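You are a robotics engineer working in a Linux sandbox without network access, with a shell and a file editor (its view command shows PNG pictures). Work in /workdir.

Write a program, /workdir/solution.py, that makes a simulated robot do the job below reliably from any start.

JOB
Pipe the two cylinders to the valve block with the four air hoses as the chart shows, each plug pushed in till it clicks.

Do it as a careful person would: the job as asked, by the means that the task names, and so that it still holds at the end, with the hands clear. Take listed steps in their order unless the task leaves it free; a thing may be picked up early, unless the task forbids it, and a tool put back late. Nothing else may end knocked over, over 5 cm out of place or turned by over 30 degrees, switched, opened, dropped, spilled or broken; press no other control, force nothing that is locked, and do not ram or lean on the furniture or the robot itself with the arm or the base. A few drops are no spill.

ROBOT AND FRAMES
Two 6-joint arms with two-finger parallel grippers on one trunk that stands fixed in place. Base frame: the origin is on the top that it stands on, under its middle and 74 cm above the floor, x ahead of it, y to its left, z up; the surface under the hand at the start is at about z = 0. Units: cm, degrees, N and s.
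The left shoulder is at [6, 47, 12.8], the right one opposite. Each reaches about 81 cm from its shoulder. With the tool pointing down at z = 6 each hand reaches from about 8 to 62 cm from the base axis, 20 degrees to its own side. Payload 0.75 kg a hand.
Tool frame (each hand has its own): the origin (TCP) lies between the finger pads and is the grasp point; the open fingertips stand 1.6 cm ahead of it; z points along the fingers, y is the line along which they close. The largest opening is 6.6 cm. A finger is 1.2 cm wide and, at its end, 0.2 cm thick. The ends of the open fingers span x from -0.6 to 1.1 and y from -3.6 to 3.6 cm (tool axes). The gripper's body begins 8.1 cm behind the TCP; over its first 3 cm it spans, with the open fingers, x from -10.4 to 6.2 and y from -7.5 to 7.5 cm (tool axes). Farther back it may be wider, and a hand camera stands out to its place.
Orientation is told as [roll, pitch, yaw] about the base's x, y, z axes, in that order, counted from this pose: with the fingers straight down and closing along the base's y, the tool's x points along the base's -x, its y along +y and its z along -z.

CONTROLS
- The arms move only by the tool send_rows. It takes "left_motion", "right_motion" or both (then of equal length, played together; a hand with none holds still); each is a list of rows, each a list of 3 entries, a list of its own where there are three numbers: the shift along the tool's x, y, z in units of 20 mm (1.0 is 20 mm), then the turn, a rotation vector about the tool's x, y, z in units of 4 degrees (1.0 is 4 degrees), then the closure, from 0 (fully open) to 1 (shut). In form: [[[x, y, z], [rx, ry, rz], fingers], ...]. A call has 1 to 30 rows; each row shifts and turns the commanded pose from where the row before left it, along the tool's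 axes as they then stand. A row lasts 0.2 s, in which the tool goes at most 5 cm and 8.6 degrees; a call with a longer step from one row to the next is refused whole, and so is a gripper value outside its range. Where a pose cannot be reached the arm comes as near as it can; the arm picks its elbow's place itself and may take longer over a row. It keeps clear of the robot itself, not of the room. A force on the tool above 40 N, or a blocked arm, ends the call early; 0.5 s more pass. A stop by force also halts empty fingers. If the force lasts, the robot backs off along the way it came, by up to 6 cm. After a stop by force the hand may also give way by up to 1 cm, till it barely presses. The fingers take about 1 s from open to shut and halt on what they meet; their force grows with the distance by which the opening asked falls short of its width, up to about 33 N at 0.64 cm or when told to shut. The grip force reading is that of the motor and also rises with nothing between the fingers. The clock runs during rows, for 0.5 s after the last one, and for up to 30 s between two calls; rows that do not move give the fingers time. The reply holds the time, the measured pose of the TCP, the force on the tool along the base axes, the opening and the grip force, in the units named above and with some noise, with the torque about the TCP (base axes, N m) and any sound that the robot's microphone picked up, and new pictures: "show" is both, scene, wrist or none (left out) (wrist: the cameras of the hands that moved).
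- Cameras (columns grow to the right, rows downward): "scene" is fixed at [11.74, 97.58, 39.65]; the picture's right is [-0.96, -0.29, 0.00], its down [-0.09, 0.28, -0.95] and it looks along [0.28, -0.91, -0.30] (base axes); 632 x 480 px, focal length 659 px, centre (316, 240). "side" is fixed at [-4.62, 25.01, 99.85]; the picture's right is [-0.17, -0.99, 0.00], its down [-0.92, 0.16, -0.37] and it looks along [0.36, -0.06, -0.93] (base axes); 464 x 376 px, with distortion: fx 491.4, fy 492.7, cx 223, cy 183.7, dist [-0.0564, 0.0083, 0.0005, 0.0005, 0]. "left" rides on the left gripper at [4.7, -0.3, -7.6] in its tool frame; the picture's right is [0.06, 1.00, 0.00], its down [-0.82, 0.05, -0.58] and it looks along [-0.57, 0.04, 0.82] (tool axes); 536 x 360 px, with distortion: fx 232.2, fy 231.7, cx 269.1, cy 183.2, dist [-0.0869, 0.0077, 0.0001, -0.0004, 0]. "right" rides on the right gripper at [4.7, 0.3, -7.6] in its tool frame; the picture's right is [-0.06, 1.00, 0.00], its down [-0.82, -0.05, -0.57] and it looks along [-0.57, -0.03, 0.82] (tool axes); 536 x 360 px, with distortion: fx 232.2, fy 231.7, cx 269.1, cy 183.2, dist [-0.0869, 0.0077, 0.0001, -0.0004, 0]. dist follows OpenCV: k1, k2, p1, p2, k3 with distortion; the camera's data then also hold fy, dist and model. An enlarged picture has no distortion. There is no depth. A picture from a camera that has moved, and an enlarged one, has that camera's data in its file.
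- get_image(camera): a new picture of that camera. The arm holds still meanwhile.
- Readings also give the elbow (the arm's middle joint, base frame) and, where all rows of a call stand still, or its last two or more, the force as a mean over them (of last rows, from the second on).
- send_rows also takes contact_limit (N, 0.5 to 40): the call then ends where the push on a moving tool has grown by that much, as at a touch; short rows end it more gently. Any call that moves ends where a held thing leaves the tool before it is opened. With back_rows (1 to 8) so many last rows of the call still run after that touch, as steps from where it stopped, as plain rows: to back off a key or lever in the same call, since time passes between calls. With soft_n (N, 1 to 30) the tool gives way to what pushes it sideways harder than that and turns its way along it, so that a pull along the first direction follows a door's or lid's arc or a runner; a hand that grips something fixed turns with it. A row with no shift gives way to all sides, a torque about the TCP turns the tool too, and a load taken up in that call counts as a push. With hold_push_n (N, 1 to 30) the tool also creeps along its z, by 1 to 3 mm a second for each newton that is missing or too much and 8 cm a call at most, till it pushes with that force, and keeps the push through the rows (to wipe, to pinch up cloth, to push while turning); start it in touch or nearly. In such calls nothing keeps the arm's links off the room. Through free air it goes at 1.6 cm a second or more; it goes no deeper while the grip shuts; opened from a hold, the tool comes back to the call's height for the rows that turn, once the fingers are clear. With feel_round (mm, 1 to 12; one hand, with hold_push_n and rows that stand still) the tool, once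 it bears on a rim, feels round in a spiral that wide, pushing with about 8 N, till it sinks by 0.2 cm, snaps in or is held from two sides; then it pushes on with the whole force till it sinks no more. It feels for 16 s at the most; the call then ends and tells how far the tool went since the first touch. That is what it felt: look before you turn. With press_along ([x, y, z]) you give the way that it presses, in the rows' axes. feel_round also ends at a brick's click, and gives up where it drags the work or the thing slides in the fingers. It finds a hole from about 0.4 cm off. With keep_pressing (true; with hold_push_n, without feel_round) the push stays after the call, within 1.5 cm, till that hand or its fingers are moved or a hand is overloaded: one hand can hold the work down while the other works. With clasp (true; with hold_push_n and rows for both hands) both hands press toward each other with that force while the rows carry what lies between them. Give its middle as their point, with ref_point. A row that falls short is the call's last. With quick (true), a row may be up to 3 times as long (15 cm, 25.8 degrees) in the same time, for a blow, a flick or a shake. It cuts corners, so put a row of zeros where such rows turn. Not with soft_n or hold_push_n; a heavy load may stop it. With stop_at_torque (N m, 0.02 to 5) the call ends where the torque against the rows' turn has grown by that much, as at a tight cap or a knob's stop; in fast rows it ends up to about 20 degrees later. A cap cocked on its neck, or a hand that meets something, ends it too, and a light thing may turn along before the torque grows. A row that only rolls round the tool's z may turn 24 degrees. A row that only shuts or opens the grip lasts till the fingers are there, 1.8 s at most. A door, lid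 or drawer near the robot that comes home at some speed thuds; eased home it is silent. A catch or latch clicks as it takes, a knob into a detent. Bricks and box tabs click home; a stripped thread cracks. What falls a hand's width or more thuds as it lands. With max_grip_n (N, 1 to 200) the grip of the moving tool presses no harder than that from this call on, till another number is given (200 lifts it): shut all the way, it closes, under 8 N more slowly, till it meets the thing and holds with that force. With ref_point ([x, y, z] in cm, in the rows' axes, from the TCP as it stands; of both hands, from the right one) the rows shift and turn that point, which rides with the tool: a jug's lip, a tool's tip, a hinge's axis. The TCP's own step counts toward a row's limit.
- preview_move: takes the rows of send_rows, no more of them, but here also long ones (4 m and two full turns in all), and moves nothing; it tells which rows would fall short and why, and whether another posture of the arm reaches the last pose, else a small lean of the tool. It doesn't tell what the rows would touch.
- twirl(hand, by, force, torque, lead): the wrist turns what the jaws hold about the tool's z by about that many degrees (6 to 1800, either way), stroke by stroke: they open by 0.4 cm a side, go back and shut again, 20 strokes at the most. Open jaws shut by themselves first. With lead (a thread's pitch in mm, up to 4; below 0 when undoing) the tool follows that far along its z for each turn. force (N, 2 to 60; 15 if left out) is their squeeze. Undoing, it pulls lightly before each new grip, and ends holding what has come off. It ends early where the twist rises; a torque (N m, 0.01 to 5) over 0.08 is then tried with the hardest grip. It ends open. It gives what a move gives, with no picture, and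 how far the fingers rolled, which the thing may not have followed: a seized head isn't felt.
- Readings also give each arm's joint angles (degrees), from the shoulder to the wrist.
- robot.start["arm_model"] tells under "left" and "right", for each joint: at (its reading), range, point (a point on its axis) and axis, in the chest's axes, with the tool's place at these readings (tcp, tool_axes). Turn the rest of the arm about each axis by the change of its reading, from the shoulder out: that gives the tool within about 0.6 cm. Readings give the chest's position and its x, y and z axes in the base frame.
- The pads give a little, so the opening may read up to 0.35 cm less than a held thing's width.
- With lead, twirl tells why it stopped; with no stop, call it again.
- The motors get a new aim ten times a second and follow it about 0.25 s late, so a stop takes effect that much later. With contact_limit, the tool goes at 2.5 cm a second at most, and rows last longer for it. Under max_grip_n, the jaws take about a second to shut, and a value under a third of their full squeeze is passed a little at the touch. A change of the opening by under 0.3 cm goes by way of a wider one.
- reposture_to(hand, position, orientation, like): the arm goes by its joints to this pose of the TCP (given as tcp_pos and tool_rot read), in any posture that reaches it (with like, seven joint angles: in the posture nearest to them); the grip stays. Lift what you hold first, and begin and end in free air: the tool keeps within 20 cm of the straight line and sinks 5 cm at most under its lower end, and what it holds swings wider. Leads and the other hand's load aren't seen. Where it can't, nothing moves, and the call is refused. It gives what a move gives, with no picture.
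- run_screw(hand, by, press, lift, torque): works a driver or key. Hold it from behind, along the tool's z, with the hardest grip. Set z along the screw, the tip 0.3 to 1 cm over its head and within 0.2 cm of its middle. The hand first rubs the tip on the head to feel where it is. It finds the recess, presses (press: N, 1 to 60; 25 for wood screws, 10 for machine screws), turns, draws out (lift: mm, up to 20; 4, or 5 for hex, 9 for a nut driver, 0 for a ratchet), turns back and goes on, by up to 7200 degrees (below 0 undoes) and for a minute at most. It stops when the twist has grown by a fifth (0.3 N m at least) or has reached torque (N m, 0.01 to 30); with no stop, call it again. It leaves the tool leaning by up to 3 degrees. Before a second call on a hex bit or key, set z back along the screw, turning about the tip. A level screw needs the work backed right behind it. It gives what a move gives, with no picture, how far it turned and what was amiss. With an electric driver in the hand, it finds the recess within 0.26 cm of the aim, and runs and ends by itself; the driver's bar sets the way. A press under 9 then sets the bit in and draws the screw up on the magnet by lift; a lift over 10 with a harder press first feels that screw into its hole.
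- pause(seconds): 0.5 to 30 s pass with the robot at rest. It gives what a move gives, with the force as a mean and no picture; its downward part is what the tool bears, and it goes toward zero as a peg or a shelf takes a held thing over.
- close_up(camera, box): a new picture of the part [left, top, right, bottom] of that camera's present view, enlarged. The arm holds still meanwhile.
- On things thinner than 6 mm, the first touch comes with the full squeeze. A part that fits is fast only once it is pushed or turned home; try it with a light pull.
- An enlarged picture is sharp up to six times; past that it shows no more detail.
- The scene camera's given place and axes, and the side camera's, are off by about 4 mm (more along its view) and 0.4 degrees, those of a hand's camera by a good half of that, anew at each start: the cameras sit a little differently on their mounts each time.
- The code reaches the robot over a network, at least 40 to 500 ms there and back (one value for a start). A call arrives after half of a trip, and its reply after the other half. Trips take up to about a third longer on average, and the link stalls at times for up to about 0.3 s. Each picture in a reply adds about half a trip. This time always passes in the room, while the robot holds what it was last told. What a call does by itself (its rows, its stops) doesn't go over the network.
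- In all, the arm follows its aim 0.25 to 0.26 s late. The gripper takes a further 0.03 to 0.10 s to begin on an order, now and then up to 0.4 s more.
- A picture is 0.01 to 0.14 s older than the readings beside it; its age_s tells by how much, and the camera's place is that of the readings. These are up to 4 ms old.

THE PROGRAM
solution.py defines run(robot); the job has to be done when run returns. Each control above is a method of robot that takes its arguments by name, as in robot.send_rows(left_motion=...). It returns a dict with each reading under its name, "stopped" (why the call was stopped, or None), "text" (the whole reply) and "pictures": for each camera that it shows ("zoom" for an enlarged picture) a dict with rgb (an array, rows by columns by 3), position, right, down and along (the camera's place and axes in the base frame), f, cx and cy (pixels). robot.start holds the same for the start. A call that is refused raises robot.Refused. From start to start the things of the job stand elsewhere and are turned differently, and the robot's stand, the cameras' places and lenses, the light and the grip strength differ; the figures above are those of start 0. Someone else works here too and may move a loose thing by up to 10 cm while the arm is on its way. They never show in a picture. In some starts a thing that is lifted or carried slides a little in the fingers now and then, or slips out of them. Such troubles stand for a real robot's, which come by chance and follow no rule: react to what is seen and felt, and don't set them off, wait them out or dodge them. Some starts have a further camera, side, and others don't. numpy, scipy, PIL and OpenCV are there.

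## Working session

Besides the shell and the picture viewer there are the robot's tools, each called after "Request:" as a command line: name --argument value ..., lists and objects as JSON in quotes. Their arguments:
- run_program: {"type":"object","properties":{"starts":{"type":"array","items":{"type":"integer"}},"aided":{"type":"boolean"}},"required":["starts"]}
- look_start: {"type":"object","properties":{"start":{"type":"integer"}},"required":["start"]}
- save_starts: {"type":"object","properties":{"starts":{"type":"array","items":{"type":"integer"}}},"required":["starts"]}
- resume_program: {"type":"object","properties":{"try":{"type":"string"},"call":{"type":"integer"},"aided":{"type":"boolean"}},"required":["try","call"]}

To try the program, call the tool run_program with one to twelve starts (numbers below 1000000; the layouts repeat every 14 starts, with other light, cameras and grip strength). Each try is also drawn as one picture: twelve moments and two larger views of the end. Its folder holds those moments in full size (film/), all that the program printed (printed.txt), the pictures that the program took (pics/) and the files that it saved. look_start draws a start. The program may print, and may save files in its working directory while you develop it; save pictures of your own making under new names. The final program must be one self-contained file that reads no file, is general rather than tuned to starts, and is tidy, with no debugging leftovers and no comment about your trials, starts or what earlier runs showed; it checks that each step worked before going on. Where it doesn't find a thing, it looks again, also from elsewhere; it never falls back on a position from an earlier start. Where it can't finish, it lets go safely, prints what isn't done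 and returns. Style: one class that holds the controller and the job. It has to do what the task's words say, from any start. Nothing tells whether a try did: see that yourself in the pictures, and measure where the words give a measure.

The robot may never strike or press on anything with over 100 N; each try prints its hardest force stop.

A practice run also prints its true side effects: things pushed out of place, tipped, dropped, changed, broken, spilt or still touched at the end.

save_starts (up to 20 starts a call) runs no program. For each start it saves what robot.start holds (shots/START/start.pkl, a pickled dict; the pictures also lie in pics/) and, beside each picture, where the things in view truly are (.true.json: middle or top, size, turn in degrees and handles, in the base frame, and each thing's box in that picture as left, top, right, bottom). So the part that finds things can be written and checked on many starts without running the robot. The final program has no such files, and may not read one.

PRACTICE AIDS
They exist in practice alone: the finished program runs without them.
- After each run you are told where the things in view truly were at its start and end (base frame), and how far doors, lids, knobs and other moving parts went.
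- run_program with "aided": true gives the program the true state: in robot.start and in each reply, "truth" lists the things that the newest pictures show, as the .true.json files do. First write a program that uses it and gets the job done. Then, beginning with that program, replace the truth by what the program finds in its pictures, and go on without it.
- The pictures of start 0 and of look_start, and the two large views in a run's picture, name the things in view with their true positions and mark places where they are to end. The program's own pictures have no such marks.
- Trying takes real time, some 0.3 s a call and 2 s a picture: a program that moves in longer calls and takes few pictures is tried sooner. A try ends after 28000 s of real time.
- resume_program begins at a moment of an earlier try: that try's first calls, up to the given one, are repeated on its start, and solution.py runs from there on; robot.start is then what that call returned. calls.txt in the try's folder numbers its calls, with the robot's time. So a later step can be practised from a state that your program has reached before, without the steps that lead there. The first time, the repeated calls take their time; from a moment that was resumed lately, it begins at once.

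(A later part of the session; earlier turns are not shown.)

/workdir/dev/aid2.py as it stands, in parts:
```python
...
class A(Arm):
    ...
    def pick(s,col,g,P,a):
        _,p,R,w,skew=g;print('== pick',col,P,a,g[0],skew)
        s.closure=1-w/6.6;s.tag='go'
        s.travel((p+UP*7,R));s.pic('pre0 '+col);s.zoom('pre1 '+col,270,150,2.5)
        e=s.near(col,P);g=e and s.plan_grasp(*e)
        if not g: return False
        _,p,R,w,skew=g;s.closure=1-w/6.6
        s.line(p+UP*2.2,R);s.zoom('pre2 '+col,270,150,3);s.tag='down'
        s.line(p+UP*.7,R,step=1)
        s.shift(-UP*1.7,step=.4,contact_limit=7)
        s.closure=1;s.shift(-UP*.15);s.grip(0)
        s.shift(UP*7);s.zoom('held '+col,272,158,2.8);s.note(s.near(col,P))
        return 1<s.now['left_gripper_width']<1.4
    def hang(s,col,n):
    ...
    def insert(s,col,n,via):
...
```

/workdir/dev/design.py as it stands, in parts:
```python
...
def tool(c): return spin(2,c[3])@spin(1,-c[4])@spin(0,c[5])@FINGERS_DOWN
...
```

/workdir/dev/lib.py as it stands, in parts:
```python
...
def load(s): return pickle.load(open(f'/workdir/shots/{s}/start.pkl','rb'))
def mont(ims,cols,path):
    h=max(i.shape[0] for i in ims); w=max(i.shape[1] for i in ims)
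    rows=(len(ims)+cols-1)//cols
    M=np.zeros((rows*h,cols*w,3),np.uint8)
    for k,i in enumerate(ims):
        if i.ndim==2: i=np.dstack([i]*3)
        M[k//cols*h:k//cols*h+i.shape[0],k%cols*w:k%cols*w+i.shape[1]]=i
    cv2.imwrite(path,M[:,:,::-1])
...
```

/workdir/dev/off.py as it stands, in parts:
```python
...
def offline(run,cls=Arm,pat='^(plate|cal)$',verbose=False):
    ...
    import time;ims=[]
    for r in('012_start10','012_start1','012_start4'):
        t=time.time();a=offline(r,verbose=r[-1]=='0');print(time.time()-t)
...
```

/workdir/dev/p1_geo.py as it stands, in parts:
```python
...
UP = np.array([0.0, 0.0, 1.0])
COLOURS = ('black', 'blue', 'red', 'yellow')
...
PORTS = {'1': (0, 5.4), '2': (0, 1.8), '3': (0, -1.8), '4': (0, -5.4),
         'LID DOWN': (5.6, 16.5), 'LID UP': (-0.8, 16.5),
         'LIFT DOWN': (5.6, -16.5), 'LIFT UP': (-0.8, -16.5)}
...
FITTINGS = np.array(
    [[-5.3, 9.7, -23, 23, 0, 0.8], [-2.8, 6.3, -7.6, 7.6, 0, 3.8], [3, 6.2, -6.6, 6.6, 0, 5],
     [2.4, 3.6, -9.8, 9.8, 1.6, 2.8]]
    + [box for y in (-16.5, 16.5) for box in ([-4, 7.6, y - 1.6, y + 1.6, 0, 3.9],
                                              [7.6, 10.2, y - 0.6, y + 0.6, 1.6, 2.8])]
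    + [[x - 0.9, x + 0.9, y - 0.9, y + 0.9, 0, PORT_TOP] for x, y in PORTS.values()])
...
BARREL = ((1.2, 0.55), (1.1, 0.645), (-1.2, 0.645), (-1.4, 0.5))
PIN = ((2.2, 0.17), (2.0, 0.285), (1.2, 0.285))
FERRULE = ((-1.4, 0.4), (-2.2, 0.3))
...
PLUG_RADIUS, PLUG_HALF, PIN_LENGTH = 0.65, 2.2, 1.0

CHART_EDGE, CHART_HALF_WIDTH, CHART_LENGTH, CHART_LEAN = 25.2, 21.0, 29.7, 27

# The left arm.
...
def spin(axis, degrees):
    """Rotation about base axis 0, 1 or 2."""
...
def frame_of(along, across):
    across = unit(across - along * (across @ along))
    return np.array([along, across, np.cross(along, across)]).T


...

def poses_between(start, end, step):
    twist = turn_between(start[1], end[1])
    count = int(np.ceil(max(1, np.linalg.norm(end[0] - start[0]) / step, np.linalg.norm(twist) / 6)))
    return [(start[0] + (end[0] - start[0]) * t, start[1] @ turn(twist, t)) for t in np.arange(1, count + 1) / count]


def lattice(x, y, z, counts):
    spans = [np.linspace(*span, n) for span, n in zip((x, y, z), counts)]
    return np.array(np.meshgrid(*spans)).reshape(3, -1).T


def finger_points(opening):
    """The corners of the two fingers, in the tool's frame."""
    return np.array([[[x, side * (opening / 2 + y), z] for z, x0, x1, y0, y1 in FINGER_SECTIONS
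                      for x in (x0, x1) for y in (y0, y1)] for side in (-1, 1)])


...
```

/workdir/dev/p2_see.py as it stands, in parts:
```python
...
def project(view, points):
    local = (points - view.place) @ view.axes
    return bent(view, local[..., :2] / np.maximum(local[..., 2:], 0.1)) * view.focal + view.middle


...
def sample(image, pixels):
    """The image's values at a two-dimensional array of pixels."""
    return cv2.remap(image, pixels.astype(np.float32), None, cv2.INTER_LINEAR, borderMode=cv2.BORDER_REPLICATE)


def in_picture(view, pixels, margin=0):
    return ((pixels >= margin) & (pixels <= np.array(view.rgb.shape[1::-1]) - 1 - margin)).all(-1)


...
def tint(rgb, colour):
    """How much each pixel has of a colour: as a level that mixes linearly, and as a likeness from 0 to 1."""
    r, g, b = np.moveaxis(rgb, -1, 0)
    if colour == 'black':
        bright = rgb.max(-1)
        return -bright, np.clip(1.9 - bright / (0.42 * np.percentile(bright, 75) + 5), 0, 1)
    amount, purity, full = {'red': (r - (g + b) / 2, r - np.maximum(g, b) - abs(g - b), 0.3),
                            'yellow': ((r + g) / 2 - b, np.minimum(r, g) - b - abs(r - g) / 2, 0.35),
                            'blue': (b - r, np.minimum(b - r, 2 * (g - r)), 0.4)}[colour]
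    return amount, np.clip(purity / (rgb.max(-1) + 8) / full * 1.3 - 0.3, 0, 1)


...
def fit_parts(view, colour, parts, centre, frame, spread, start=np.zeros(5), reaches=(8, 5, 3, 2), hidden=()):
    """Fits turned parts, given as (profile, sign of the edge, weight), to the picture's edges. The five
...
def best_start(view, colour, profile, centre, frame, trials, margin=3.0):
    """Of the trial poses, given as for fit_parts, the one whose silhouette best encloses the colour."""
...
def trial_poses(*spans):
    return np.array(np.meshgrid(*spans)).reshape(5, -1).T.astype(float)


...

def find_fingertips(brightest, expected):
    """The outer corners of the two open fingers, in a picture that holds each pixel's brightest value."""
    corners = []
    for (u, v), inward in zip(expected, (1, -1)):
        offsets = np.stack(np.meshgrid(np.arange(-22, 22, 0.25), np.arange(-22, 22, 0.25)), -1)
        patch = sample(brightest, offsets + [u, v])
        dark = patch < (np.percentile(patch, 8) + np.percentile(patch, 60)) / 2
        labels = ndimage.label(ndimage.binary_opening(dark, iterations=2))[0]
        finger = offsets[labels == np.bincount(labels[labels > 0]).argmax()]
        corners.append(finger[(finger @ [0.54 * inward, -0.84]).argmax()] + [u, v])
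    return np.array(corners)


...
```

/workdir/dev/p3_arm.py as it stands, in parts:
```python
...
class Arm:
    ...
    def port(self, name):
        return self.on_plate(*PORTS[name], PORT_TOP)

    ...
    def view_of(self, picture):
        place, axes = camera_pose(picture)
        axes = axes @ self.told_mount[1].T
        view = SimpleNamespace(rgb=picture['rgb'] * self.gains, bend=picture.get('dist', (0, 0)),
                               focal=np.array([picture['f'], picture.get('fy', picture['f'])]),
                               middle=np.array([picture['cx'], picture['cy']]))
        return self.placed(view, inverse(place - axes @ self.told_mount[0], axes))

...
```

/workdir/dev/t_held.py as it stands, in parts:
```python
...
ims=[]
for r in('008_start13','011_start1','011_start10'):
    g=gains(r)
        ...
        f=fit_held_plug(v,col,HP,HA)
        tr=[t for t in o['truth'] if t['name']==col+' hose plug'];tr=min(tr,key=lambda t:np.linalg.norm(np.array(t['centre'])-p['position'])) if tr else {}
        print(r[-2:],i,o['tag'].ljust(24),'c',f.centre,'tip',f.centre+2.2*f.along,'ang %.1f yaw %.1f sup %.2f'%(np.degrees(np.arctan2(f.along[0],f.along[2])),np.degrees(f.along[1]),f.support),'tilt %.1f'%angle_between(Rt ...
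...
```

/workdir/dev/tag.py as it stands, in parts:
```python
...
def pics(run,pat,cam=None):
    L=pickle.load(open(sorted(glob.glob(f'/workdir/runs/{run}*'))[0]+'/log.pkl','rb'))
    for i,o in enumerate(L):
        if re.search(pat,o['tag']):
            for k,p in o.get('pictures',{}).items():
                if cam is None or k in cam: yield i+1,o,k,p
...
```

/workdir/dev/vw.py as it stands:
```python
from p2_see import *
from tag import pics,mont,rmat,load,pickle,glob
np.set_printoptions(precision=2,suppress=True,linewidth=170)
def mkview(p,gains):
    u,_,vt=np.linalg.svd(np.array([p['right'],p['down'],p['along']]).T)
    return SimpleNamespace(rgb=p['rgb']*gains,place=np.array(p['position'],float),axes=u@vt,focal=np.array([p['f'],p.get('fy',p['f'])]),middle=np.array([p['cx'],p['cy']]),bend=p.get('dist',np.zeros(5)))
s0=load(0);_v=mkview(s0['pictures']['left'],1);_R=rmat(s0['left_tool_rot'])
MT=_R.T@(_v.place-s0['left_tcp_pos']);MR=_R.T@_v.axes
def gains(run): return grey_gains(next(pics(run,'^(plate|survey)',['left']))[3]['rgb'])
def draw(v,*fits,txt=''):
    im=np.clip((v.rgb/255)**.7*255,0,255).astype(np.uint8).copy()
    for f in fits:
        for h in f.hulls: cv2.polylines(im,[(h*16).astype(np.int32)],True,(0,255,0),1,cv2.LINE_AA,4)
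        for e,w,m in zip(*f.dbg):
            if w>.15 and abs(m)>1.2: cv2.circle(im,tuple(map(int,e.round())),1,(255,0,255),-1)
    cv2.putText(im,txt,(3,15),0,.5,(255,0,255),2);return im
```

View /workdir/v/a.png

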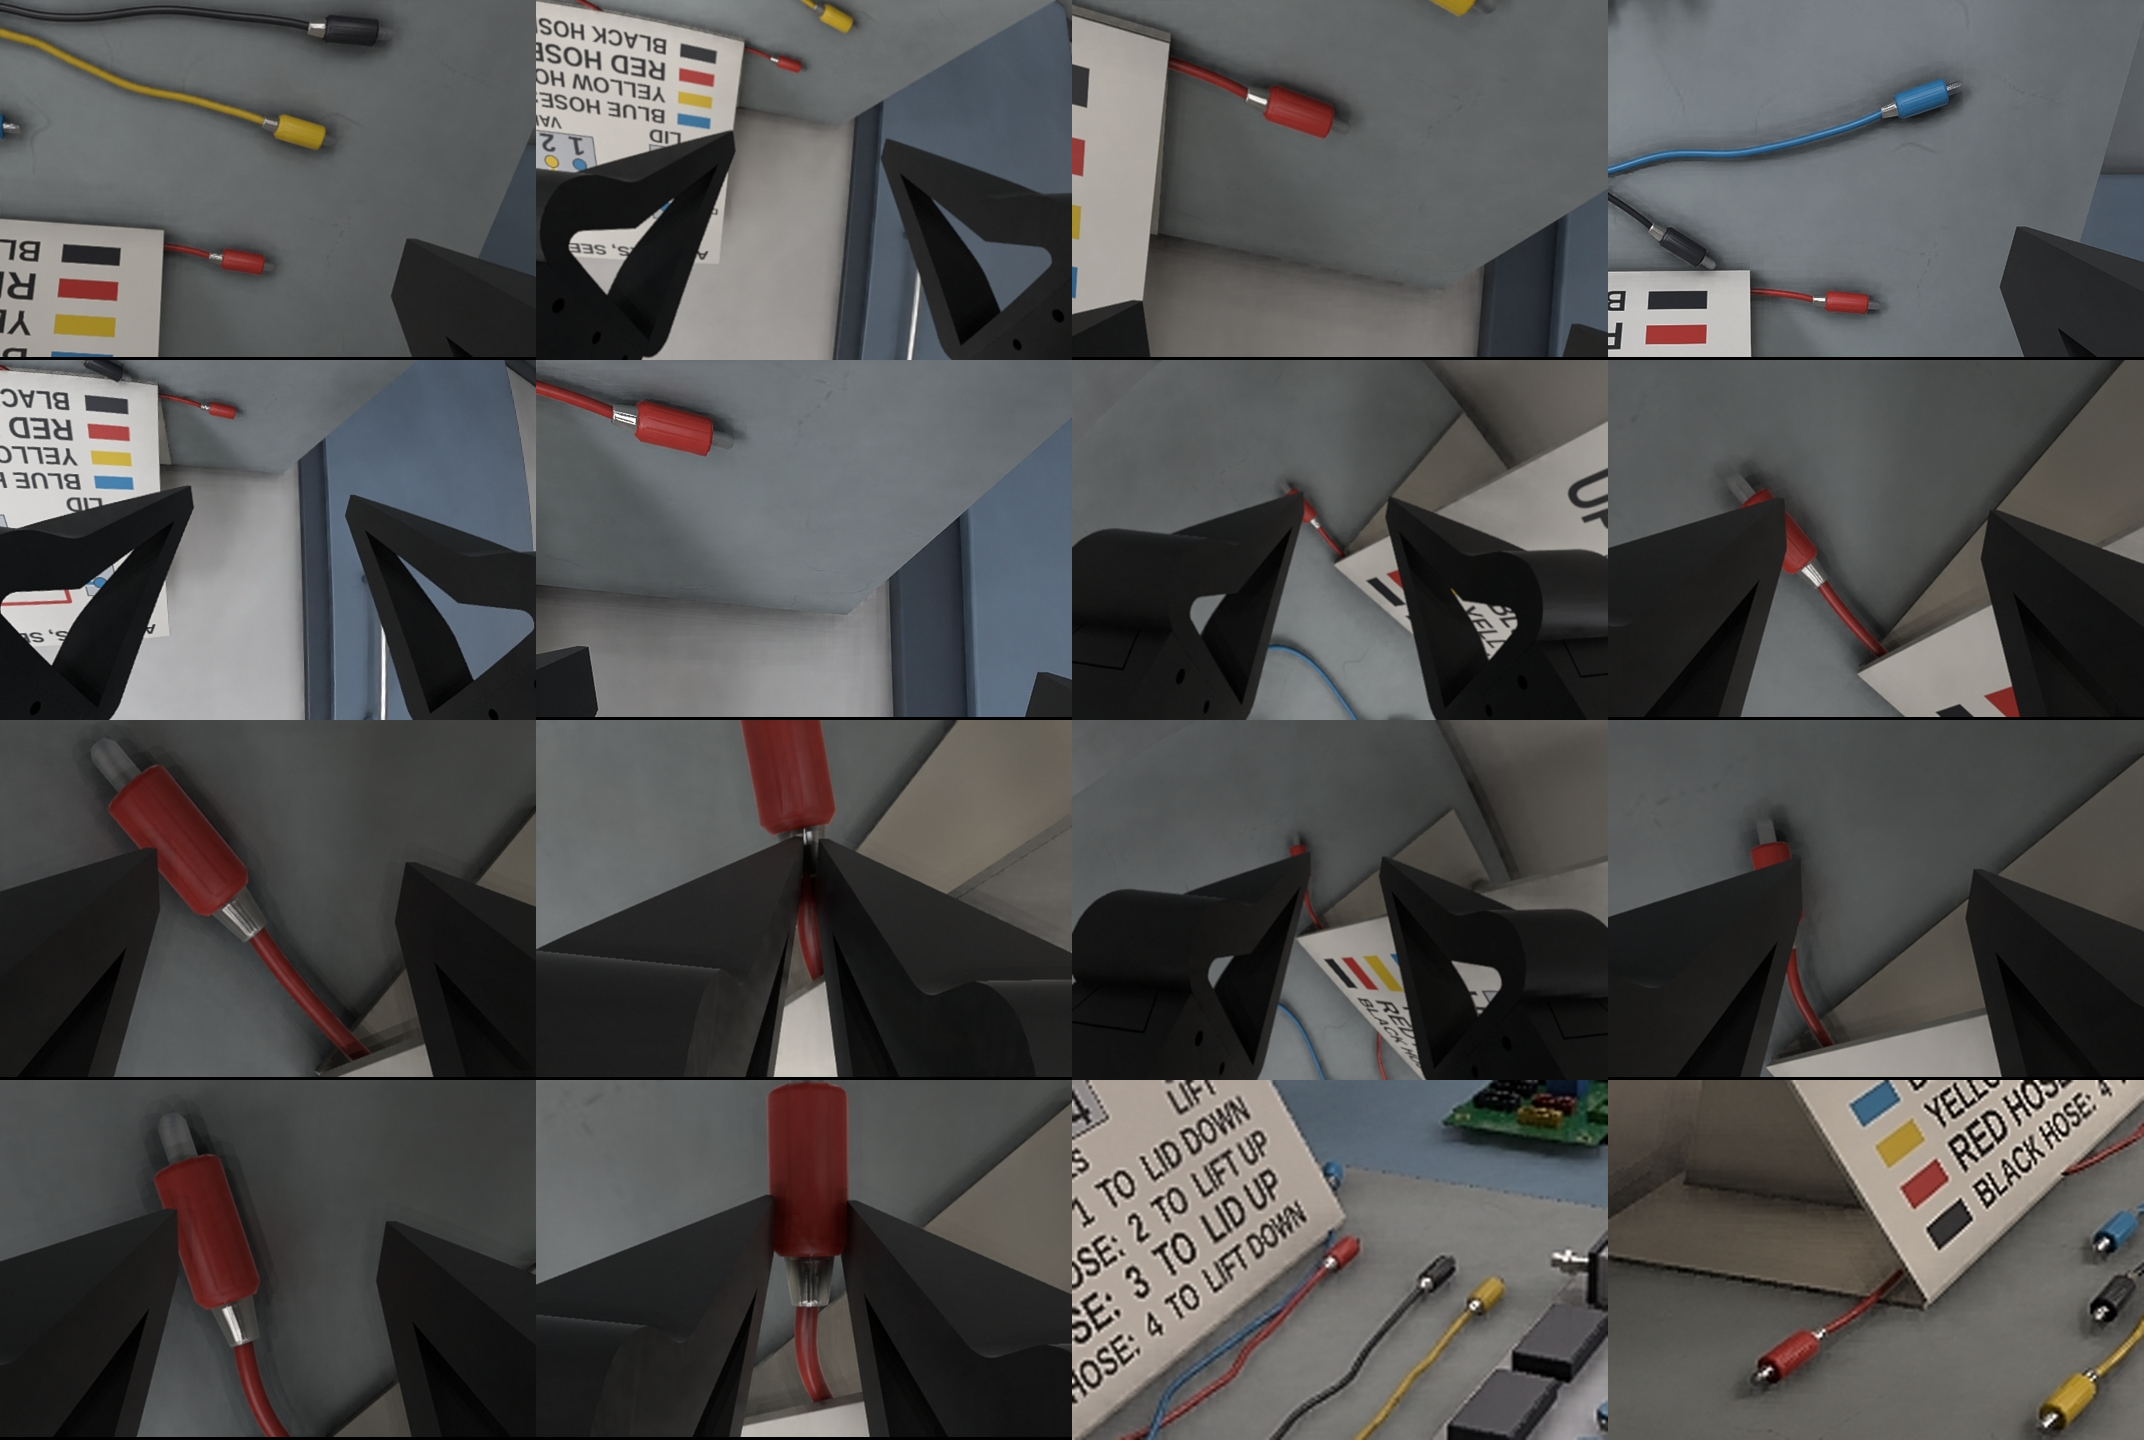

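```bash
cd /workdir/dev; python - <<'EOF'
import re
s=open('p1_geo.py').read()
s=s.replace('''CHART_EDGE, CHART_HALF_WIDTH, CHART_LENGTH, CHART_LEAN = 25.2, 21.0, 29.7, 27
''','''# The chart: its lower edge ahead of the valve row, its size, and each port's dot as (to the left, up the board).
CHART_EDGE, CHART_HALF_WIDTH, CHART_LENGTH, CHART_LEAN = 25.2, 21.0, 29.7, 27
CHART_DOTS = {'1': (4.5, 16.2), '2': (1.5, 16.2), '3': (-1.5, 16.2), '4': (-4.5, 16.2),
              'LID DOWN': (13.7, 20.9), 'LID UP': (13.7, 15.6), 'LIFT DOWN': (-13.7, 20.9), 'LIFT UP': (-13.7, 15.6)}
''')
s=s.replace('''def poses_between(''','''def box_corners(box):
    return lattice(box[0:2], box[2:4], box[4:6], (2, 2, 2))


def poses_between(''')
open('p1_geo.py','w').write(s)
s=open('p2_see.py').read()
s=s.replace('''        return -bright, np.clip(1.9 - bright / (0.42 * np.percentile(bright, 75) + 5), 0, 1)''','''        grey = np.clip(2 - (bright - rgb.min(-1)) / (0.25 * bright + 8), 0, 1)
        return -bright, np.clip(1.9 - bright / (0.42 * np.percentile(bright, 75) + 5), 0, 1) * grey''')
s=s.replace('''def find_fingertips(''','''def fit_lying_plug(view, colour, centre, along, doubt, hidden=()):
    """The loose plug that is expected at centre, seen from above."""
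    frame = frame_of(along, np.cross(UP, along))
    span = np.linspace(-doubt, doubt, 13)
    start = best_start(view, colour, BARREL, centre, frame, trial_poses(span, span, 0, 0, np.arange(-18, 19, 6)))
    return fit_parts(view, colour, ((BARREL, 1, 1), (FERRULE, 0, 0.5), (PIN, 0, 0.3)), centre, frame,
                     np.array([1, 1, 0.4, 2, 10]), start, hidden=hidden)


def covered(view, solids, grow=0):
    """A picture that is 1 where one of the convex solids shows."""
    mask = np.zeros(view.rgb.shape[:2], np.uint8)
    for points in solids:
        ahead = points[(points - view.place) @ view.axes[:, 2] > 0.8]
        if len(ahead) > 2:
            pixels = np.clip(project(view, ahead), -5000, 5000).astype(np.int32)
            cv2.fillConvexPoly(mask, cv2.convexHull(pixels), 1)
    return cv2.dilate(mask, np.ones((2 * grow + 1,) * 2, np.uint8)).astype(np.float32)


def find_lying_plugs(view, colour, hidden, doubtful, cell=0.16):
    """Plugs of a colour on the table as (score, centre, along): a barrel with a hose at one end only.
    The picture is masked where hidden, and counts less where doubtful."""
    corner = np.r_[view.place[:2] - 36, PLUG_RADIUS]
    steps = np.arange(0, 72, cell)
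    table = corner + np.stack([*np.meshgrid(steps, steps), np.zeros((len(steps),) * 2)], -1)
    pixels = project(view, table)
    slant = (table - view.place) @ view.axes
    shown = in_picture(view, pixels) & (slant[..., 2] > 0.55 * np.linalg.norm(slant, axis=-1))
    shown &= sample(hidden, pixels) < 0.5
    flat = sample(view.rgb, pixels)
    likeness = tint(flat, colour)[1]
    if colour == 'black':
        bright = cv2.GaussianBlur(flat.max(-1), (0, 0), 0.6)
        around = cv2.morphologyEx(bright, cv2.MORPH_CLOSE, cv2.getStructuringElement(cv2.MORPH_ELLIPSE, (19, 19)))
        likeness = np.clip((0.8 - bright / (around + 1)) / 0.3, 0, 1)
        likeness *= 1 - np.max([tint(flat, other)[1] for other in COLOURS[1:]], 0)
    likeness = (likeness * shown).astype(np.float32)
    blobs = cv2.GaussianBlur(likeness, (0, 0), 0.45 / cell)
    peaks = np.argwhere((blobs == ndimage.maximum_filter(blobs, 9)) & (blobs > 0.45))[:, ::-1]
    peaks = peaks[np.argsort(-blobs[peaks[:, 1], peaks[:, 0]])[:60]]
    shifts = (np.arange(-4, 5) + 1j * np.arange(-4, 5)[:, None]).ravel()
    headings = np.exp(1j * np.radians(np.arange(0, 360, 8)))
    found = []
    for peak in peaks:
        middles, ways = (a.reshape(-1, 1) for a in np.meshgrid(peak[0] + 1j * peak[1] + shifts, headings))

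        def seen(along, across):
            spots = middles + ways * (np.array(along)[:, None] + 1j * np.array(across)).ravel() / cell
            return sample(likeness, np.stack([spots.real, spots.imag], -1)).reshape(-1, len(along), len(across))

        def line(sign):
            return seen(sign * np.array([2.5, 3.0, 3.5, 4.0]), np.arange(-0.6, 0.61, 0.2)).max(2).mean(1)

        barrel = np.minimum(*(seen(half, (-0.42, 0, 0.42)).mean((1, 2)) for half in ((0.2, 0.6, 1), (-0.3, -0.7, -1.1))))
        beside = seen((-0.9, -0.3, 0.3, 0.9), (-1, 1)).mean((1, 2)) + seen((-1.8, 1.65), (-0.55, 0.55)).mean((1, 2))
        scores = barrel - 0.6 * beside + 0.25 * (line(-1) - line(1)) - 0.1 * seen((-1.7, 1.6), (0,)).mean((1, 2))
        best = scores.argmax()
        middle, way = middles[best, 0] * cell, ways[best, 0]
        centre = corner + [middle.real, middle.imag, 0]
        score = scores[best] - 0.25 * sample(doubtful, project(view, centre[None, None]))[0, 0]
        found.append((score, centre, np.array([way.real, way.imag, 0])))
    found.sort(key=lambda plug: -plug[0])
    return [plug for k, plug in enumerate(found)
            if plug[0] > 0.35 and all(np.linalg.norm(plug[1] - better[1]) > 1.2 for better in found[:k])]


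def find_fingertips(''')
open('p2_see.py','w').write(s)
EOF
cat > p4_job.py <<'EOF'
from p3_arm import *


class Job(Arm):

    # Finding

    def on_chart(self, spots):
        """Points of the board, given as (to the left, up the board)."""
        return self.chart_place + np.insert(spots, 0, 0, axis=-1) @ (self.chart_axes @ spin(1, CHART_LEAN)).T

    def fingers_in(self, view, opening):
        return view.tool[0] + finger_points(opening) @ view.tool[1].T

    def loose_plugs(self, view, colour):
        board = self.on_chart(np.array([[y * (CHART_HALF_WIDTH + 0.3), up] for y in (-1, 1) for up in (0.6, CHART_LENGTH)]))
        board = np.vstack([np.linspace(a, b, 12) for a in board for b in board])
        ports = [self.port(name) + box_corners([-0.9, 0.9, -0.9, 0.9, -0.5, 2.8 * (name in self.seated)]) for name in PORTS]
        hidden = np.maximum(covered(view, [board, *ports]),
                            covered(view, self.fingers_in(view, self.now['left_gripper_width']), 3))
        fittings = covered(view, [self.origin + box_corners(box) @ self.plate_axes.T for box in FITTINGS])
        self.dbg = hidden
        return find_lying_plugs(view, colour, hidden, fittings)
EOF
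cat > t_find.py <<'EOF'
from off import *
from p4_job import *
import time
ims=[]
for r,c in(('011_start10','012_start10'),('011_start1','012_start1'),('012_start4','012_start4')):
    a=offline(c,Job);a.gains=gains(r);row={'10':28.3,'1':18.3,'4':23.3}[r.split('start')[1]]
    L=pickle.load(open(f'/workdir/runs/{r}/log.pkl','rb'))
    for i,o,k,p in pics(r,'^(survey|pre0)',['left']):
        if i>245: continue
        a.now=[x for x in L[:i] if 'left_gripper_width' in x][-1]
        v=a.view_of(p);im=np.clip(v.rgb,0,255).astype(np.uint8).copy();t=time.time();s=''
        for col in COLOURS:
            T=[np.array(t_['centre'])-[row,15,0] for t_ in o['truth'] if t_['name']==col+' hose plug']
            for sc,c,al in a.loose_plugs(v,col):
                u=project(v,np.array([c,c+al*3])).astype(int);cv2.arrowedLine(im,tuple(u[0]),tuple(u[1]),(0,255,0),1);cv2.putText(im,f'{col[:3]}{sc:.2f}',tuple(u[0]+[0,14]),0,.4,(255,0,255),1)
                l=(c-a.origin)@a.plate_axes;e=min([np.linalg.norm(l-t_) for t_ in T]+[99]);s+=f' {col[:3]} {sc:.2f}/{e:.1f}'
        im[a.dbg>0]=im[a.dbg>0]//2+[0,40,0];ims.append(im);print(r,i,o['tag'],s,'%.2fs'%(time.time()-t))
mont(ims[::2][:12],3,'/workdir/v/a.png')
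EOF
python t_find.py
```

```text
012_start10 7 0.3 [ 0.09  0.02 -2.66 -4.87  2.07  0.02 -0.24 -0.02 -0.32  0.06  0.04 30.61 15.39  0.88]
011_start10 6 survey black  bla 1.08/0.3 bla 0.99/0.3 bla 0.58/16.9 bla 0.53/8.6 bla 0.51/3.5 bla 0.47/3.4 bla 0.35/6.2 blu 1.20/0.1 red 1.15/0.1 red 0.89/3.7 red 0.72/0.2 red 0.70/20.3 red 0.58/3.7 red 0.57/20.2 red 0.55/15.2 red 0.47/18.4 red 0.45/11.7 red 0.44/8.5 yel 1.16/0.1 yel 1.08/0.2 yel 0.44/18.3 1.00s
011_start10 9 pre0 black  bla 0.95/0.4 bla 0.73/17.3 bla 0.56/21.9 bla 0.48/3.5 blu 0.68/0.6 0.66s
011_start10 50 survey yellow  bla 0.93/0.1 bla 0.50/9.2 bla 0.46/19.2 blu 1.18/0.1 red 1.12/0.2 red 0.85/3.6 red 0.72/0.2 red 0.69/20.7 red 0.58/3.2 red 0.52/15.6 red 0.50/19.2 red 0.45/12.0 red 0.41/10.8 red 0.38/6.9 yel 1.16/0.1 yel 1.09/0.2 0.87s
011_start10 53 pre0 yellow  bla 0.36/5.9 yel 1.07/0.1 0.60s
011_start10 94 survey black  bla 1.01/0.2 bla 0.59/9.5 bla 0.52/19.4 bla 0.41/5.2 blu 1.18/0.2 red 1.11/0.2 red 0.86/3.7 red 0.72/0.1 red 0.69/20.4 red 0.56/3.8 red 0.54/15.8 red 0.46/5.3 red 0.44/11.2 yel 1.10/0.2 0.82s
011_start10 97 pre0 black  bla 0.89/0.1 bla 0.61/8.3 bla 0.55/9.5 bla 0.53/7.0 bla 0.53/3.5 bla 0.44/6.6 bla 0.41/8.9 bla 0.41/6.2 bla 0.37/4.3 red 1.16/0.2 red 0.73/3.5 red 0.49/13.6 yel 0.44/20.4 0.81s
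011_start10 137 survey blue  bla 0.54/19.3 bla 0.46/7.4 bla 0.35/24.9 blu 1.18/0.1 red 1.13/0.1 red 0.87/3.6 red 0.72/0.1 red 0.71/20.2 red 0.55/3.5 red 0.54/14.2 red 0.52/15.7 red 0.48/5.1 red 0.45/12.1 red 0.44/17.4 red 0.43/9.0 yel 1.11/0.2 0.86s
011_start10 140 pre0 blue  bla 0.58/26.5 bla 0.58/15.0 bla 0.56/23.9 bla 0.43/24.6 bla 0.37/23.8 blu 1.25/0.1 0.68s
011_start10 187 survey red  bla 0.57/19.3 bla 0.49/7.3 bla 0.37/24.2 blu 1.24/0.1 blu 0.38/13.4 red 1.12/0.1 red 0.87/3.7 red 0.73/20.0 red 0.73/0.3 red 0.59/3.5 red 0.54/15.3 red 0.50/20.0 red 0.46/18.7 red 0.45/8.3 red 0.43/11.8 yel 1.13/0.1 0.87s
011_start10 190 pre0 red  bla 0.52/52.5 bla 0.49/38.4 bla 0.46/49.4 bla 0.37/50.8 0.63s
011_start10 201 survey red  bla 0.91/34.7 bla 0.75/19.4 bla 0.67/8.1 bla 0.58/32.1 bla 0.44/24.9 blu 1.24/0.1 red 1.16/0.3 red 1.11/0.4 red 0.86/3.5 red 0.65/20.0 red 0.59/3.4 red 0.54/17.2 red 0.45/10.2 yel 1.13/0.1 0.59s
011_start10 204 pre0 red  bla 0.57/33.1 bla 0.56/37.7 bla 0.54/53.8 bla 0.51/49.6 red 0.73/10.1 red 0.68/18.9 red 0.67/11.7 red 0.66/19.1 0.52s
012_start1 12 0.34 [ 0.27 -0.63 -2.88 -0.33  1.74  0.04  0.04  0.07 -0.29 -0.03 -0.01 19.24 15.27  0.87]
011_start1 6 survey black  bla 0.99/0.1 bla 0.74/0.4 bla 0.67/19.9 bla 0.64/7.7 bla 0.60/4.7 bla 0.56/8.7 bla 0.50/33.4 blu 1.22/0.1 blu 0.49/10.1 red 1.17/0.1 red 0.65/18.3 red 0.65/3.7 red 0.55/14.7 red 0.52/20.4 red 0.49/10.7 red 0.42/6.2 yel 1.16/0.2 0.71s
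011_start1 9 pre0 black  bla 0.80/23.2 bla 0.78/7.6 bla 0.78/0.6 bla 0.68/3.8 bla 0.55/8.6 bla 0.53/12.8 bla 0.50/7.3 blu 1.08/0.1 red 1.25/0.1 0.57s
011_start1 53 survey yellow  bla 0.92/0.1 bla 0.73/13.5 bla 0.53/50.5 blu 1.23/0.1 red 1.23/0.1 red 0.73/8.8 red 0.64/3.6 red 0.61/19.9 red 0.51/14.2 red 0.50/15.5 red 0.49/20.4 red 0.49/10.7 red 0.43/5.9 red 0.43/19.0 red 0.41/8.6 yel 1.15/0.2 0.68s
011_start1 56 pre0 yellow  bla 0.67/11.7 bla 0.58/16.8 bla 0.45/17.2 bla 0.45/24.7 bla 0.43/14.3 bla 0.40/12.5 blu 1.25/0.3 red 1.25/0.3 red 0.72/6.1 red 0.58/3.4 yel 1.24/0.2 yel 0.45/16.3 0.52s
011_start1 101 survey black  bla 0.73/0.2 bla 0.70/13.5 bla 0.57/50.1 blu 1.23/0.1 red 1.19/0.1 red 0.76/8.8 red 0.63/19.6 red 0.62/3.7 red 0.50/15.3 red 0.48/20.0 red 0.45/12.4 red 0.43/10.7 red 0.40/18.5 yel 1.10/0.2 0.57s
011_start1 104 pre0 black  bla 0.72/12.3 bla 0.67/11.1 bla 0.65/0.5 bla 0.58/14.5 bla 0.45/14.5 bla 0.45/17.4 bla 0.41/5.1 bla 0.38/17.4 blu 0.60/0.6 yel 0.61/0.8 0.53s
011_start1 140 survey blue  bla 0.68/35.4 bla 0.57/60.2 blu 1.22/0.1 red 1.19/0.1 red 0.76/8.5 red 0.64/3.7 red 0.62/20.0 red 0.50/20.7 red 0.48/11.0 red 0.47/16.3 red 0.45/13.7 red 0.45/6.0 yel 1.13/0.2 0.54s
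011_start1 143 pre0 blue  bla 0.61/31.5 bla 0.55/33.9 blu 1.25/0.2 red 0.59/17.3 red 0.51/1.0 yel 1.21/0.1 yel 0.35/22.3 0.49s
012_start4 8 0.21 [ 0.12  0.07 -2.5   1.29 -2.18 -0.13 -0.08  0.21 -0.34 -0.42 -0.02 23.28 15.45  0.93]
012_start4 33 survey  bla 0.98/0.1 bla 0.65/12.2 bla 0.60/42.5 bla 0.59/20.0 bla 0.57/4.9 bla 0.54/8.7 bla 0.50/10.9 bla 0.49/13.8 bla 0.42/20.5 bla 0.40/15.6 bla 0.35/14.9 blu 1.21/0.2 blu 1.16/0.2 blu 0.47/9.8 blu 0.44/7.8 red 1.19/0.1 red 0.79/3.9 red 0.76/0.3 red 0.62/3.6 yel 1.20/0.1 0.83s
```

View /workdir/v/a.png

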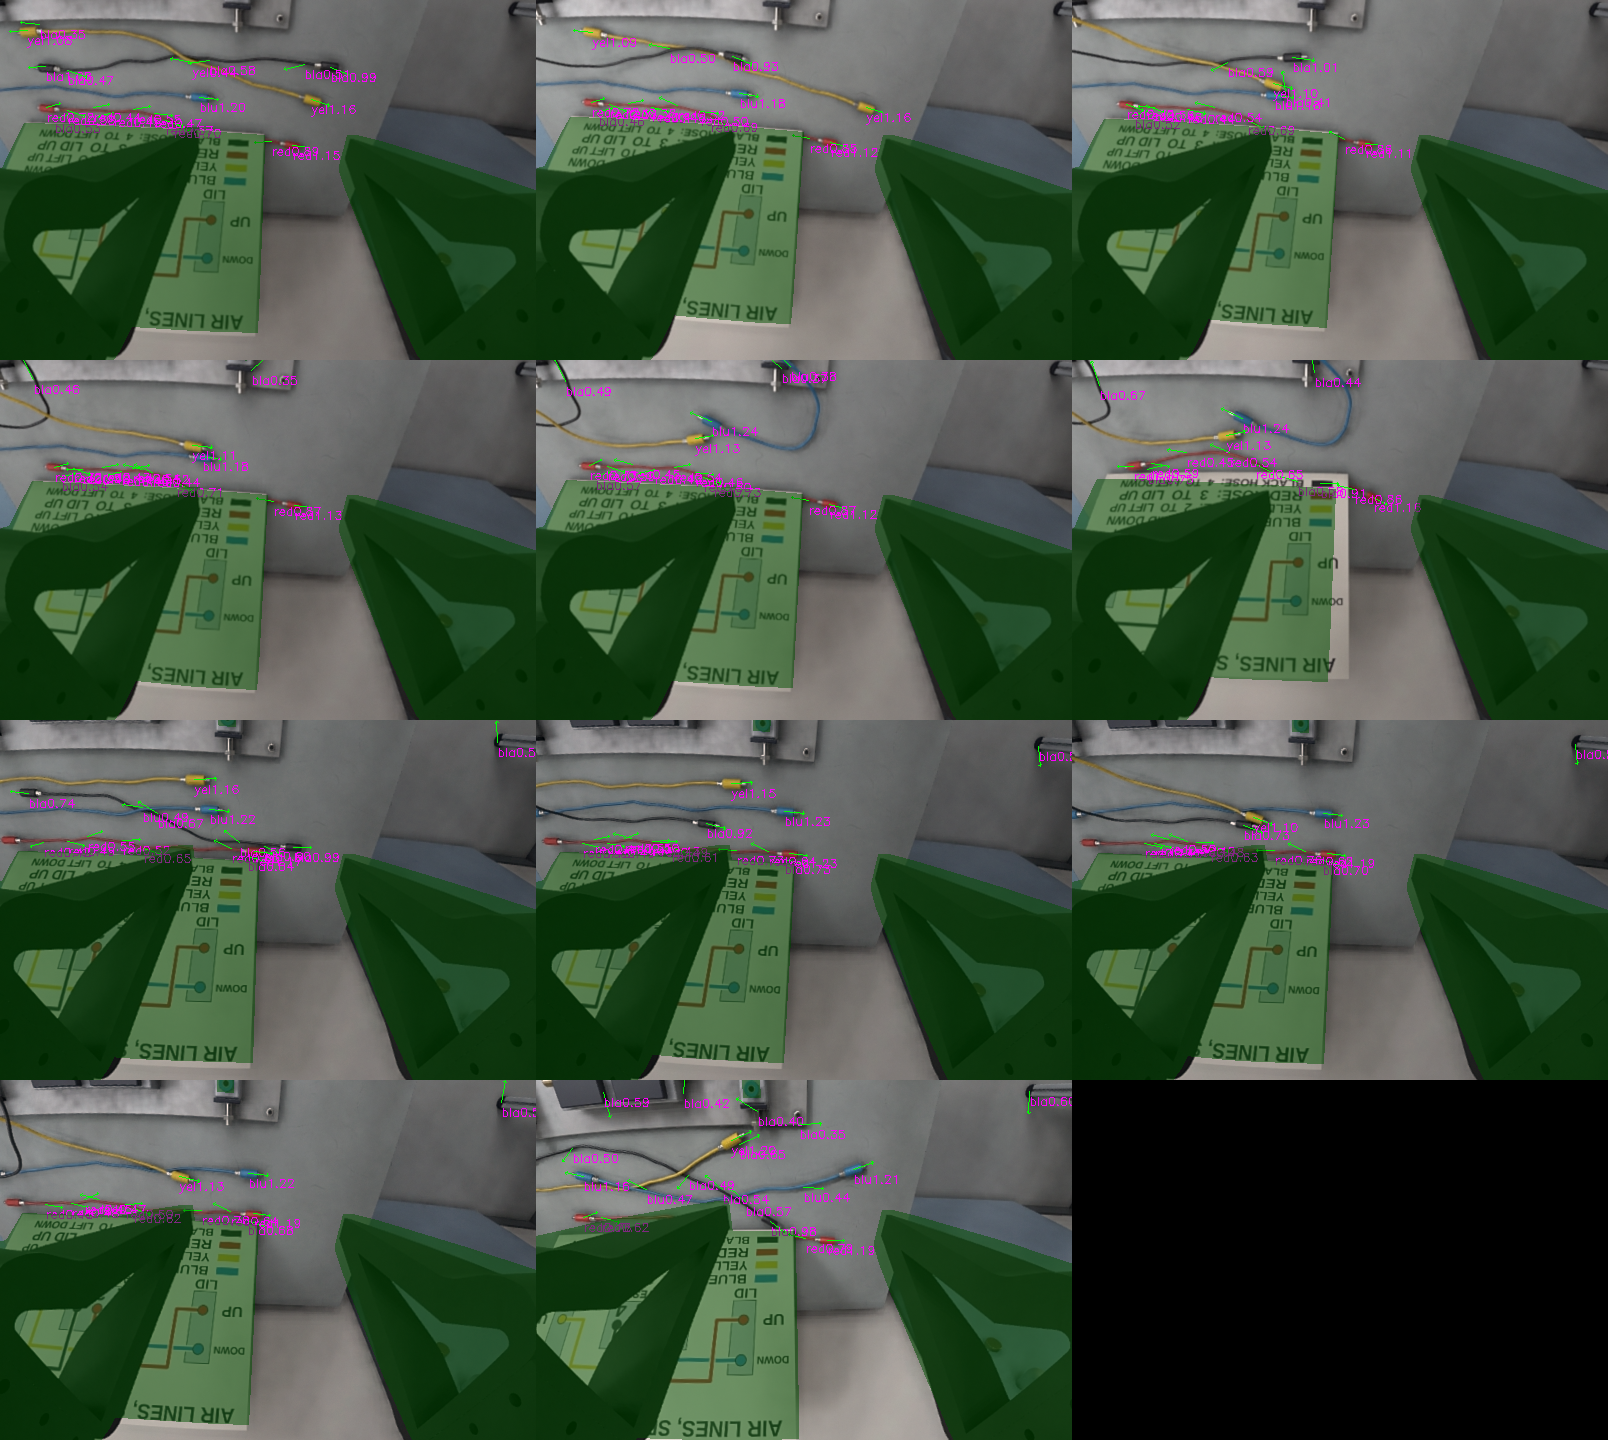

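```bash
cd /workdir/dev; python - <<'EOF'
s=open('p2_see.py').read()
a=s.index("    likeness = tint(flat, colour)[1]\n    if colour == 'black':");b=s.index("    blobs = ")
s=s[:a]+'''    amount, likeness = tint(flat, colour)
    if colour == 'black':
        around = cv2.morphologyEx(-amount, cv2.MORPH_CLOSE, cv2.getStructuringElement(cv2.MORPH_ELLIPSE, (19, 19)))
        amount, least = 1 + amount / (around + 1), 0.55
        likeness = 1 - ndimage.maximum_filter(np.max([tint(flat, other)[1] for other in COLOURS[1:]], 0), 3)
    else:
        likeness, least = ndimage.maximum_filter(likeness, 3), 15
    strongest = ndimage.maximum_filter(cv2.GaussianBlur(amount * likeness, (0, 0), 1.5), 13)
    likeness = (np.clip(amount / np.maximum(strongest, least) * 2.5 - 0.9, 0, 1) * likeness * shown).astype(np.float32)
'''+s[b:]
s=s.replace('''        barrel = np.minimum(*(seen(half, (-0.42, 0, 0.42)).mean((1, 2)) for half in ((0.2, 0.6, 1), (-0.3, -0.7, -1.1))))
''','''        body = seen((-1.1, -0.7, -0.3, 0.2, 0.6, 1), (-0.42, 0, 0.42))
        barrel = np.min([part.mean((1, 2)) for part in (body[:, :3], body[:, 3:], body[..., ::2])], 0)
''')
open('p2_see.py','w').write(s)
s=open('t_find.py').read()
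s=s.replace("['left']):","['left','zoom']):").replace("ims[::2]","ims[1::3]")
s=s.replace("e=min([np.linalg.norm(l-t_) for t_ in T]+[99]);s+=f' {col[:3]} {sc:.2f}/{e:.1f}'","e=min([np.linalg.norm(l-t_) for t_ in T]+[99]);s+=f' {col[:3]} {sc:.2f}'+('*' if e<1.1 else '')")
open('t_find.py','w').write(s)
EOF
python t_find.py
```

```text
012_start10 7 0.3 [ 0.09  0.02 -2.66 -4.87  2.07  0.02 -0.24 -0.02 -0.32  0.06  0.04 30.61 15.39  0.88]
011_start10 6 survey black  bla 1.10* bla 1.00* bla 0.75 bla 0.63 bla 0.55 bla 0.54 bla 0.50 bla 0.45 bla 0.37 bla 0.36 blu 1.13* blu 0.52 blu 0.43 blu 0.43 blu 0.42 blu 0.36 blu 0.35 red 1.18* red 0.79* red 0.75 red 0.60 red 0.53 red 0.48 red 0.47 red 0.43 red 0.42 yel 1.14* yel 1.05* yel 0.45 yel 0.43 1.17s
011_start10 7 surveyz black  bla 0.95* bla 0.73 bla 0.56 bla 0.55 bla 0.53 bla 0.51 bla 0.50 bla 0.41 bla 0.37 blu 1.22* red 1.24* red 0.71 red 0.54 yel 1.24* 0.82s
011_start10 9 pre0 black  bla 1.00* bla 0.71 bla 0.52 bla 0.50 blu 0.56* 0.67s
011_start10 50 survey yellow  bla 0.87* bla 0.66 bla 0.47 bla 0.41 bla 0.40 blu 1.12* blu 0.52 blu 0.40 blu 0.39 blu 0.36 red 1.17* red 0.75 red 0.73* red 0.69 red 0.56 red 0.54 red 0.50 red 0.49 red 0.42 red 0.41 yel 1.13* yel 1.08* yel 0.47 yel 0.39 0.98s
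011_start10 51 surveyz yellow  bla 0.88* bla 0.62 bla 0.49 bla 0.42 bla 0.37 blu 1.24* red 1.24* red 0.68 red 0.62 yel 1.21* 0.72s
011_start10 53 pre0 yellow  bla 0.36 yel 0.86* 0.65s
011_start10 94 survey black  bla 1.02* bla 0.77 bla 0.60 bla 0.54 bla 0.40 bla 0.36 blu 1.13* blu 0.49 blu 0.42 blu 0.41 blu 0.40 blu 0.40 blu 0.36 red 1.17* red 0.74 red 0.71* red 0.61 red 0.54 red 0.52 red 0.47 red 0.46 red 0.46 red 0.42 red 0.42 yel 1.08* yel 0.51 yel 0.38 1.14s
011_start10 95 surveyz black  bla 0.90* bla 0.65 bla 0.57 bla 0.55 bla 0.53 bla 0.48 bla 0.45 bla 0.42 bla 0.41 bla 0.40 blu 1.21* red 1.22* red 0.58 yel 1.21* 0.95s
011_start10 97 pre0 black  bla 0.87* bla 0.60 bla 0.54 bla 0.52 bla 0.52 bla 0.50 bla 0.43 bla 0.42 bla 0.36 red 1.14* red 0.63 0.99s
011_start10 137 survey blue  bla 0.86 bla 0.46 blu 1.11* blu 0.54 blu 0.42 blu 0.38 blu 0.36 red 1.19* red 0.75 red 0.74* red 0.64 red 0.51 red 0.51 red 0.48 red 0.47 red 0.44 red 0.43 yel 1.08* yel 0.45 yel 0.39 1.02s
011_start10 138 surveyz blue  bla 0.62 bla 0.53 bla 0.44 bla 0.39 blu 1.24* red 1.24* red 0.71 red 0.53 yel 1.20* 0.65s
011_start10 140 pre0 blue  bla 0.60 bla 0.58 bla 0.45 bla 0.39 blu 1.24* 0.64s
011_start10 187 survey red  bla 0.80 bla 0.61 bla 0.46 bla 0.40 blu 1.17* blu 0.63 blu 0.55 blu 0.55 blu 0.50 blu 0.49 blu 0.43 blu 0.42 red 1.16* red 0.75 red 0.72* red 0.69 red 0.55 red 0.54 red 0.47 red 0.46 red 0.45 yel 1.09* 1.01s
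011_start10 188 surveyz red  bla 0.58 bla 0.57 bla 0.51 bla 0.47 blu 1.23* red 1.23* red 0.64 red 0.61 yel 0.58* 0.79s
011_start10 190 pre0 red  bla 0.66 bla 0.58 bla 0.55 bla 0.46 0.66s
011_start10 201 survey red  bla 0.94 bla 0.65 bla 0.64 bla 0.63 bla 0.52 bla 0.39 blu 1.17* blu 0.58 blu 0.56 blu 0.54 blu 0.53 blu 0.51 blu 0.45 red 1.15* red 1.12* red 0.73 red 0.66 red 0.55 red 0.51 red 0.51 red 0.48 red 0.43 red 0.41 yel 1.10* 1.05s
011_start10 202 surveyz red  bla 0.92 bla 0.59 bla 0.58 bla 0.56 bla 0.50 bla 0.48 bla 0.46 bla 0.43 blu 1.24* red 1.21* 0.79s
011_start10 204 pre0 red  bla 0.74 bla 0.60 bla 0.54 bla 0.51 bla 0.38 red 0.65 red 0.54 red 0.53 0.80s
012_start1 12 0.34 [ 0.27 -0.63 -2.88 -0.33  1.74  0.04  0.04  0.07 -0.29 -0.03 -0.01 19.24 15.27  0.87]
011_start1 6 survey black  bla 1.03* bla 0.80* bla 0.64 bla 0.62 bla 0.60 bla 0.60 bla 0.60 bla 0.49 bla 0.46 bla 0.41 blu 1.19* blu 0.50 blu 0.50 blu 0.50 blu 0.48 blu 0.46 blu 0.44 blu 0.44 blu 0.44 blu 0.42 blu 0.41 red 1.18* red 0.62 red 0.56 red 0.56 red 0.55 red 0.54 red 0.51 red 0.43 red 0.42 red 0.41 yel 1.15* 1.21s
011_start1 7 surveyz black  bla 0.78 bla 0.77* bla 0.71 bla 0.61 bla 0.54 bla 0.51 bla 0.48 bla 0.47 bla 0.41 bla 0.41 bla 0.40 blu 1.22* red 1.25* yel 1.21* 0.71s
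011_start1 9 pre0 black  bla 0.86 bla 0.77* bla 0.72 bla 0.72 bla 0.61 bla 0.61 bla 0.46 blu 1.09* red 1.21* 0.60s
011_start1 53 survey yellow  bla 0.86* bla 0.56 bla 0.52 bla 0.44 bla 0.44 bla 0.35 blu 1.21* blu 0.52 blu 0.49 blu 0.48 blu 0.47 blu 0.44 blu 0.43 blu 0.41 blu 0.41 blu 0.40 red 1.19* red 0.68 red 0.60 red 0.56 red 0.52 red 0.52 red 0.49 red 0.45 red 0.45 red 0.44 yel 1.14* 0.95s
011_start1 54 surveyz yellow  bla 0.71 bla 0.68* bla 0.68 bla 0.50 bla 0.49 bla 0.47 bla 0.37 blu 1.25* red 1.24* red 0.52 yel 1.22* 0.65s
011_start1 56 pre0 yellow  bla 0.70 bla 0.52 bla 0.52 bla 0.46 bla 0.41 bla 0.38 bla 0.36 blu 1.24* red 1.24* yel 1.25* yel 0.39 0.87s
011_start1 101 survey black  bla 0.71* bla 0.54 bla 0.54 bla 0.49 bla 0.46 bla 0.44 bla 0.43 bla 0.43 blu 1.20* blu 0.55 blu 0.53 blu 0.51 blu 0.50 blu 0.48 blu 0.42 blu 0.41 blu 0.41 blu 0.39 blu 0.39 blu 0.35 red 1.17* red 0.69 red 0.64 red 0.53 red 0.52 red 0.47 red 0.46 red 0.45 red 0.45 red 0.43 yel 1.12* yel 0.55 1.18s
011_start1 102 surveyz black  bla 0.72 bla 0.70* bla 0.56 bla 0.46 bla 0.46 bla 0.39 bla 0.36 blu 1.25* red 1.23* yel 1.18* 0.68s
011_start1 104 pre0 black  bla 0.94 bla 0.67* bla 0.56 bla 0.54 bla 0.51 bla 0.50 bla 0.49 bla 0.46 bla 0.42 bla 0.41 bla 0.36 bla 0.36 blu 0.52* yel 0.46* 0.72s
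011_start1 140 survey blue  bla 0.55 bla 0.52 bla 0.52 bla 0.45 bla 0.42 blu 1.19* blu 0.51 blu 0.50 blu 0.46 blu 0.46 blu 0.46 blu 0.44 blu 0.43 blu 0.42 blu 0.42 blu 0.40 blu 0.39 red 1.17* red 0.66 red 0.59 red 0.53 red 0.48 red 0.48 red 0.48 red 0.47 red 0.47 yel 1.12* yel 0.53 yel 0.47 yel 0.38 1.14s
011_start1 141 surveyz blue  bla 0.70 bla 0.67 bla 0.58 bla 0.47 blu 1.25* red 1.22* yel 1.14* 0.72s
011_start1 143 pre0 blue  bla 0.52 blu 1.23* yel 1.19* 0.71s
012_start4 8 0.21 [ 0.12  0.07 -2.5   1.29 -2.18 -0.13 -0.08  0.21 -0.34 -0.42 -0.02 23.28 15.45  0.93]
012_start4 33 survey  bla 1.00* bla 0.60 bla 0.57 bla 0.56 bla 0.54 bla 0.53 bla 0.52 bla 0.49 bla 0.49 bla 0.46 bla 0.41 bla 0.38 bla 0.35 blu 1.18* blu 1.17* blu 0.52 blu 0.51 blu 0.50 blu 0.49 blu 0.49 blu 0.48 blu 0.47 blu 0.47 blu 0.45 blu 0.44 blu 0.44 red 1.17* red 0.77* red 0.66 red 0.61 yel 1.15* yel 0.49 yel 0.49 1.12s
012_start4 34 surveyz  bla 0.86* bla 0.69 blu 1.25* red 1.24* 0.53s
```

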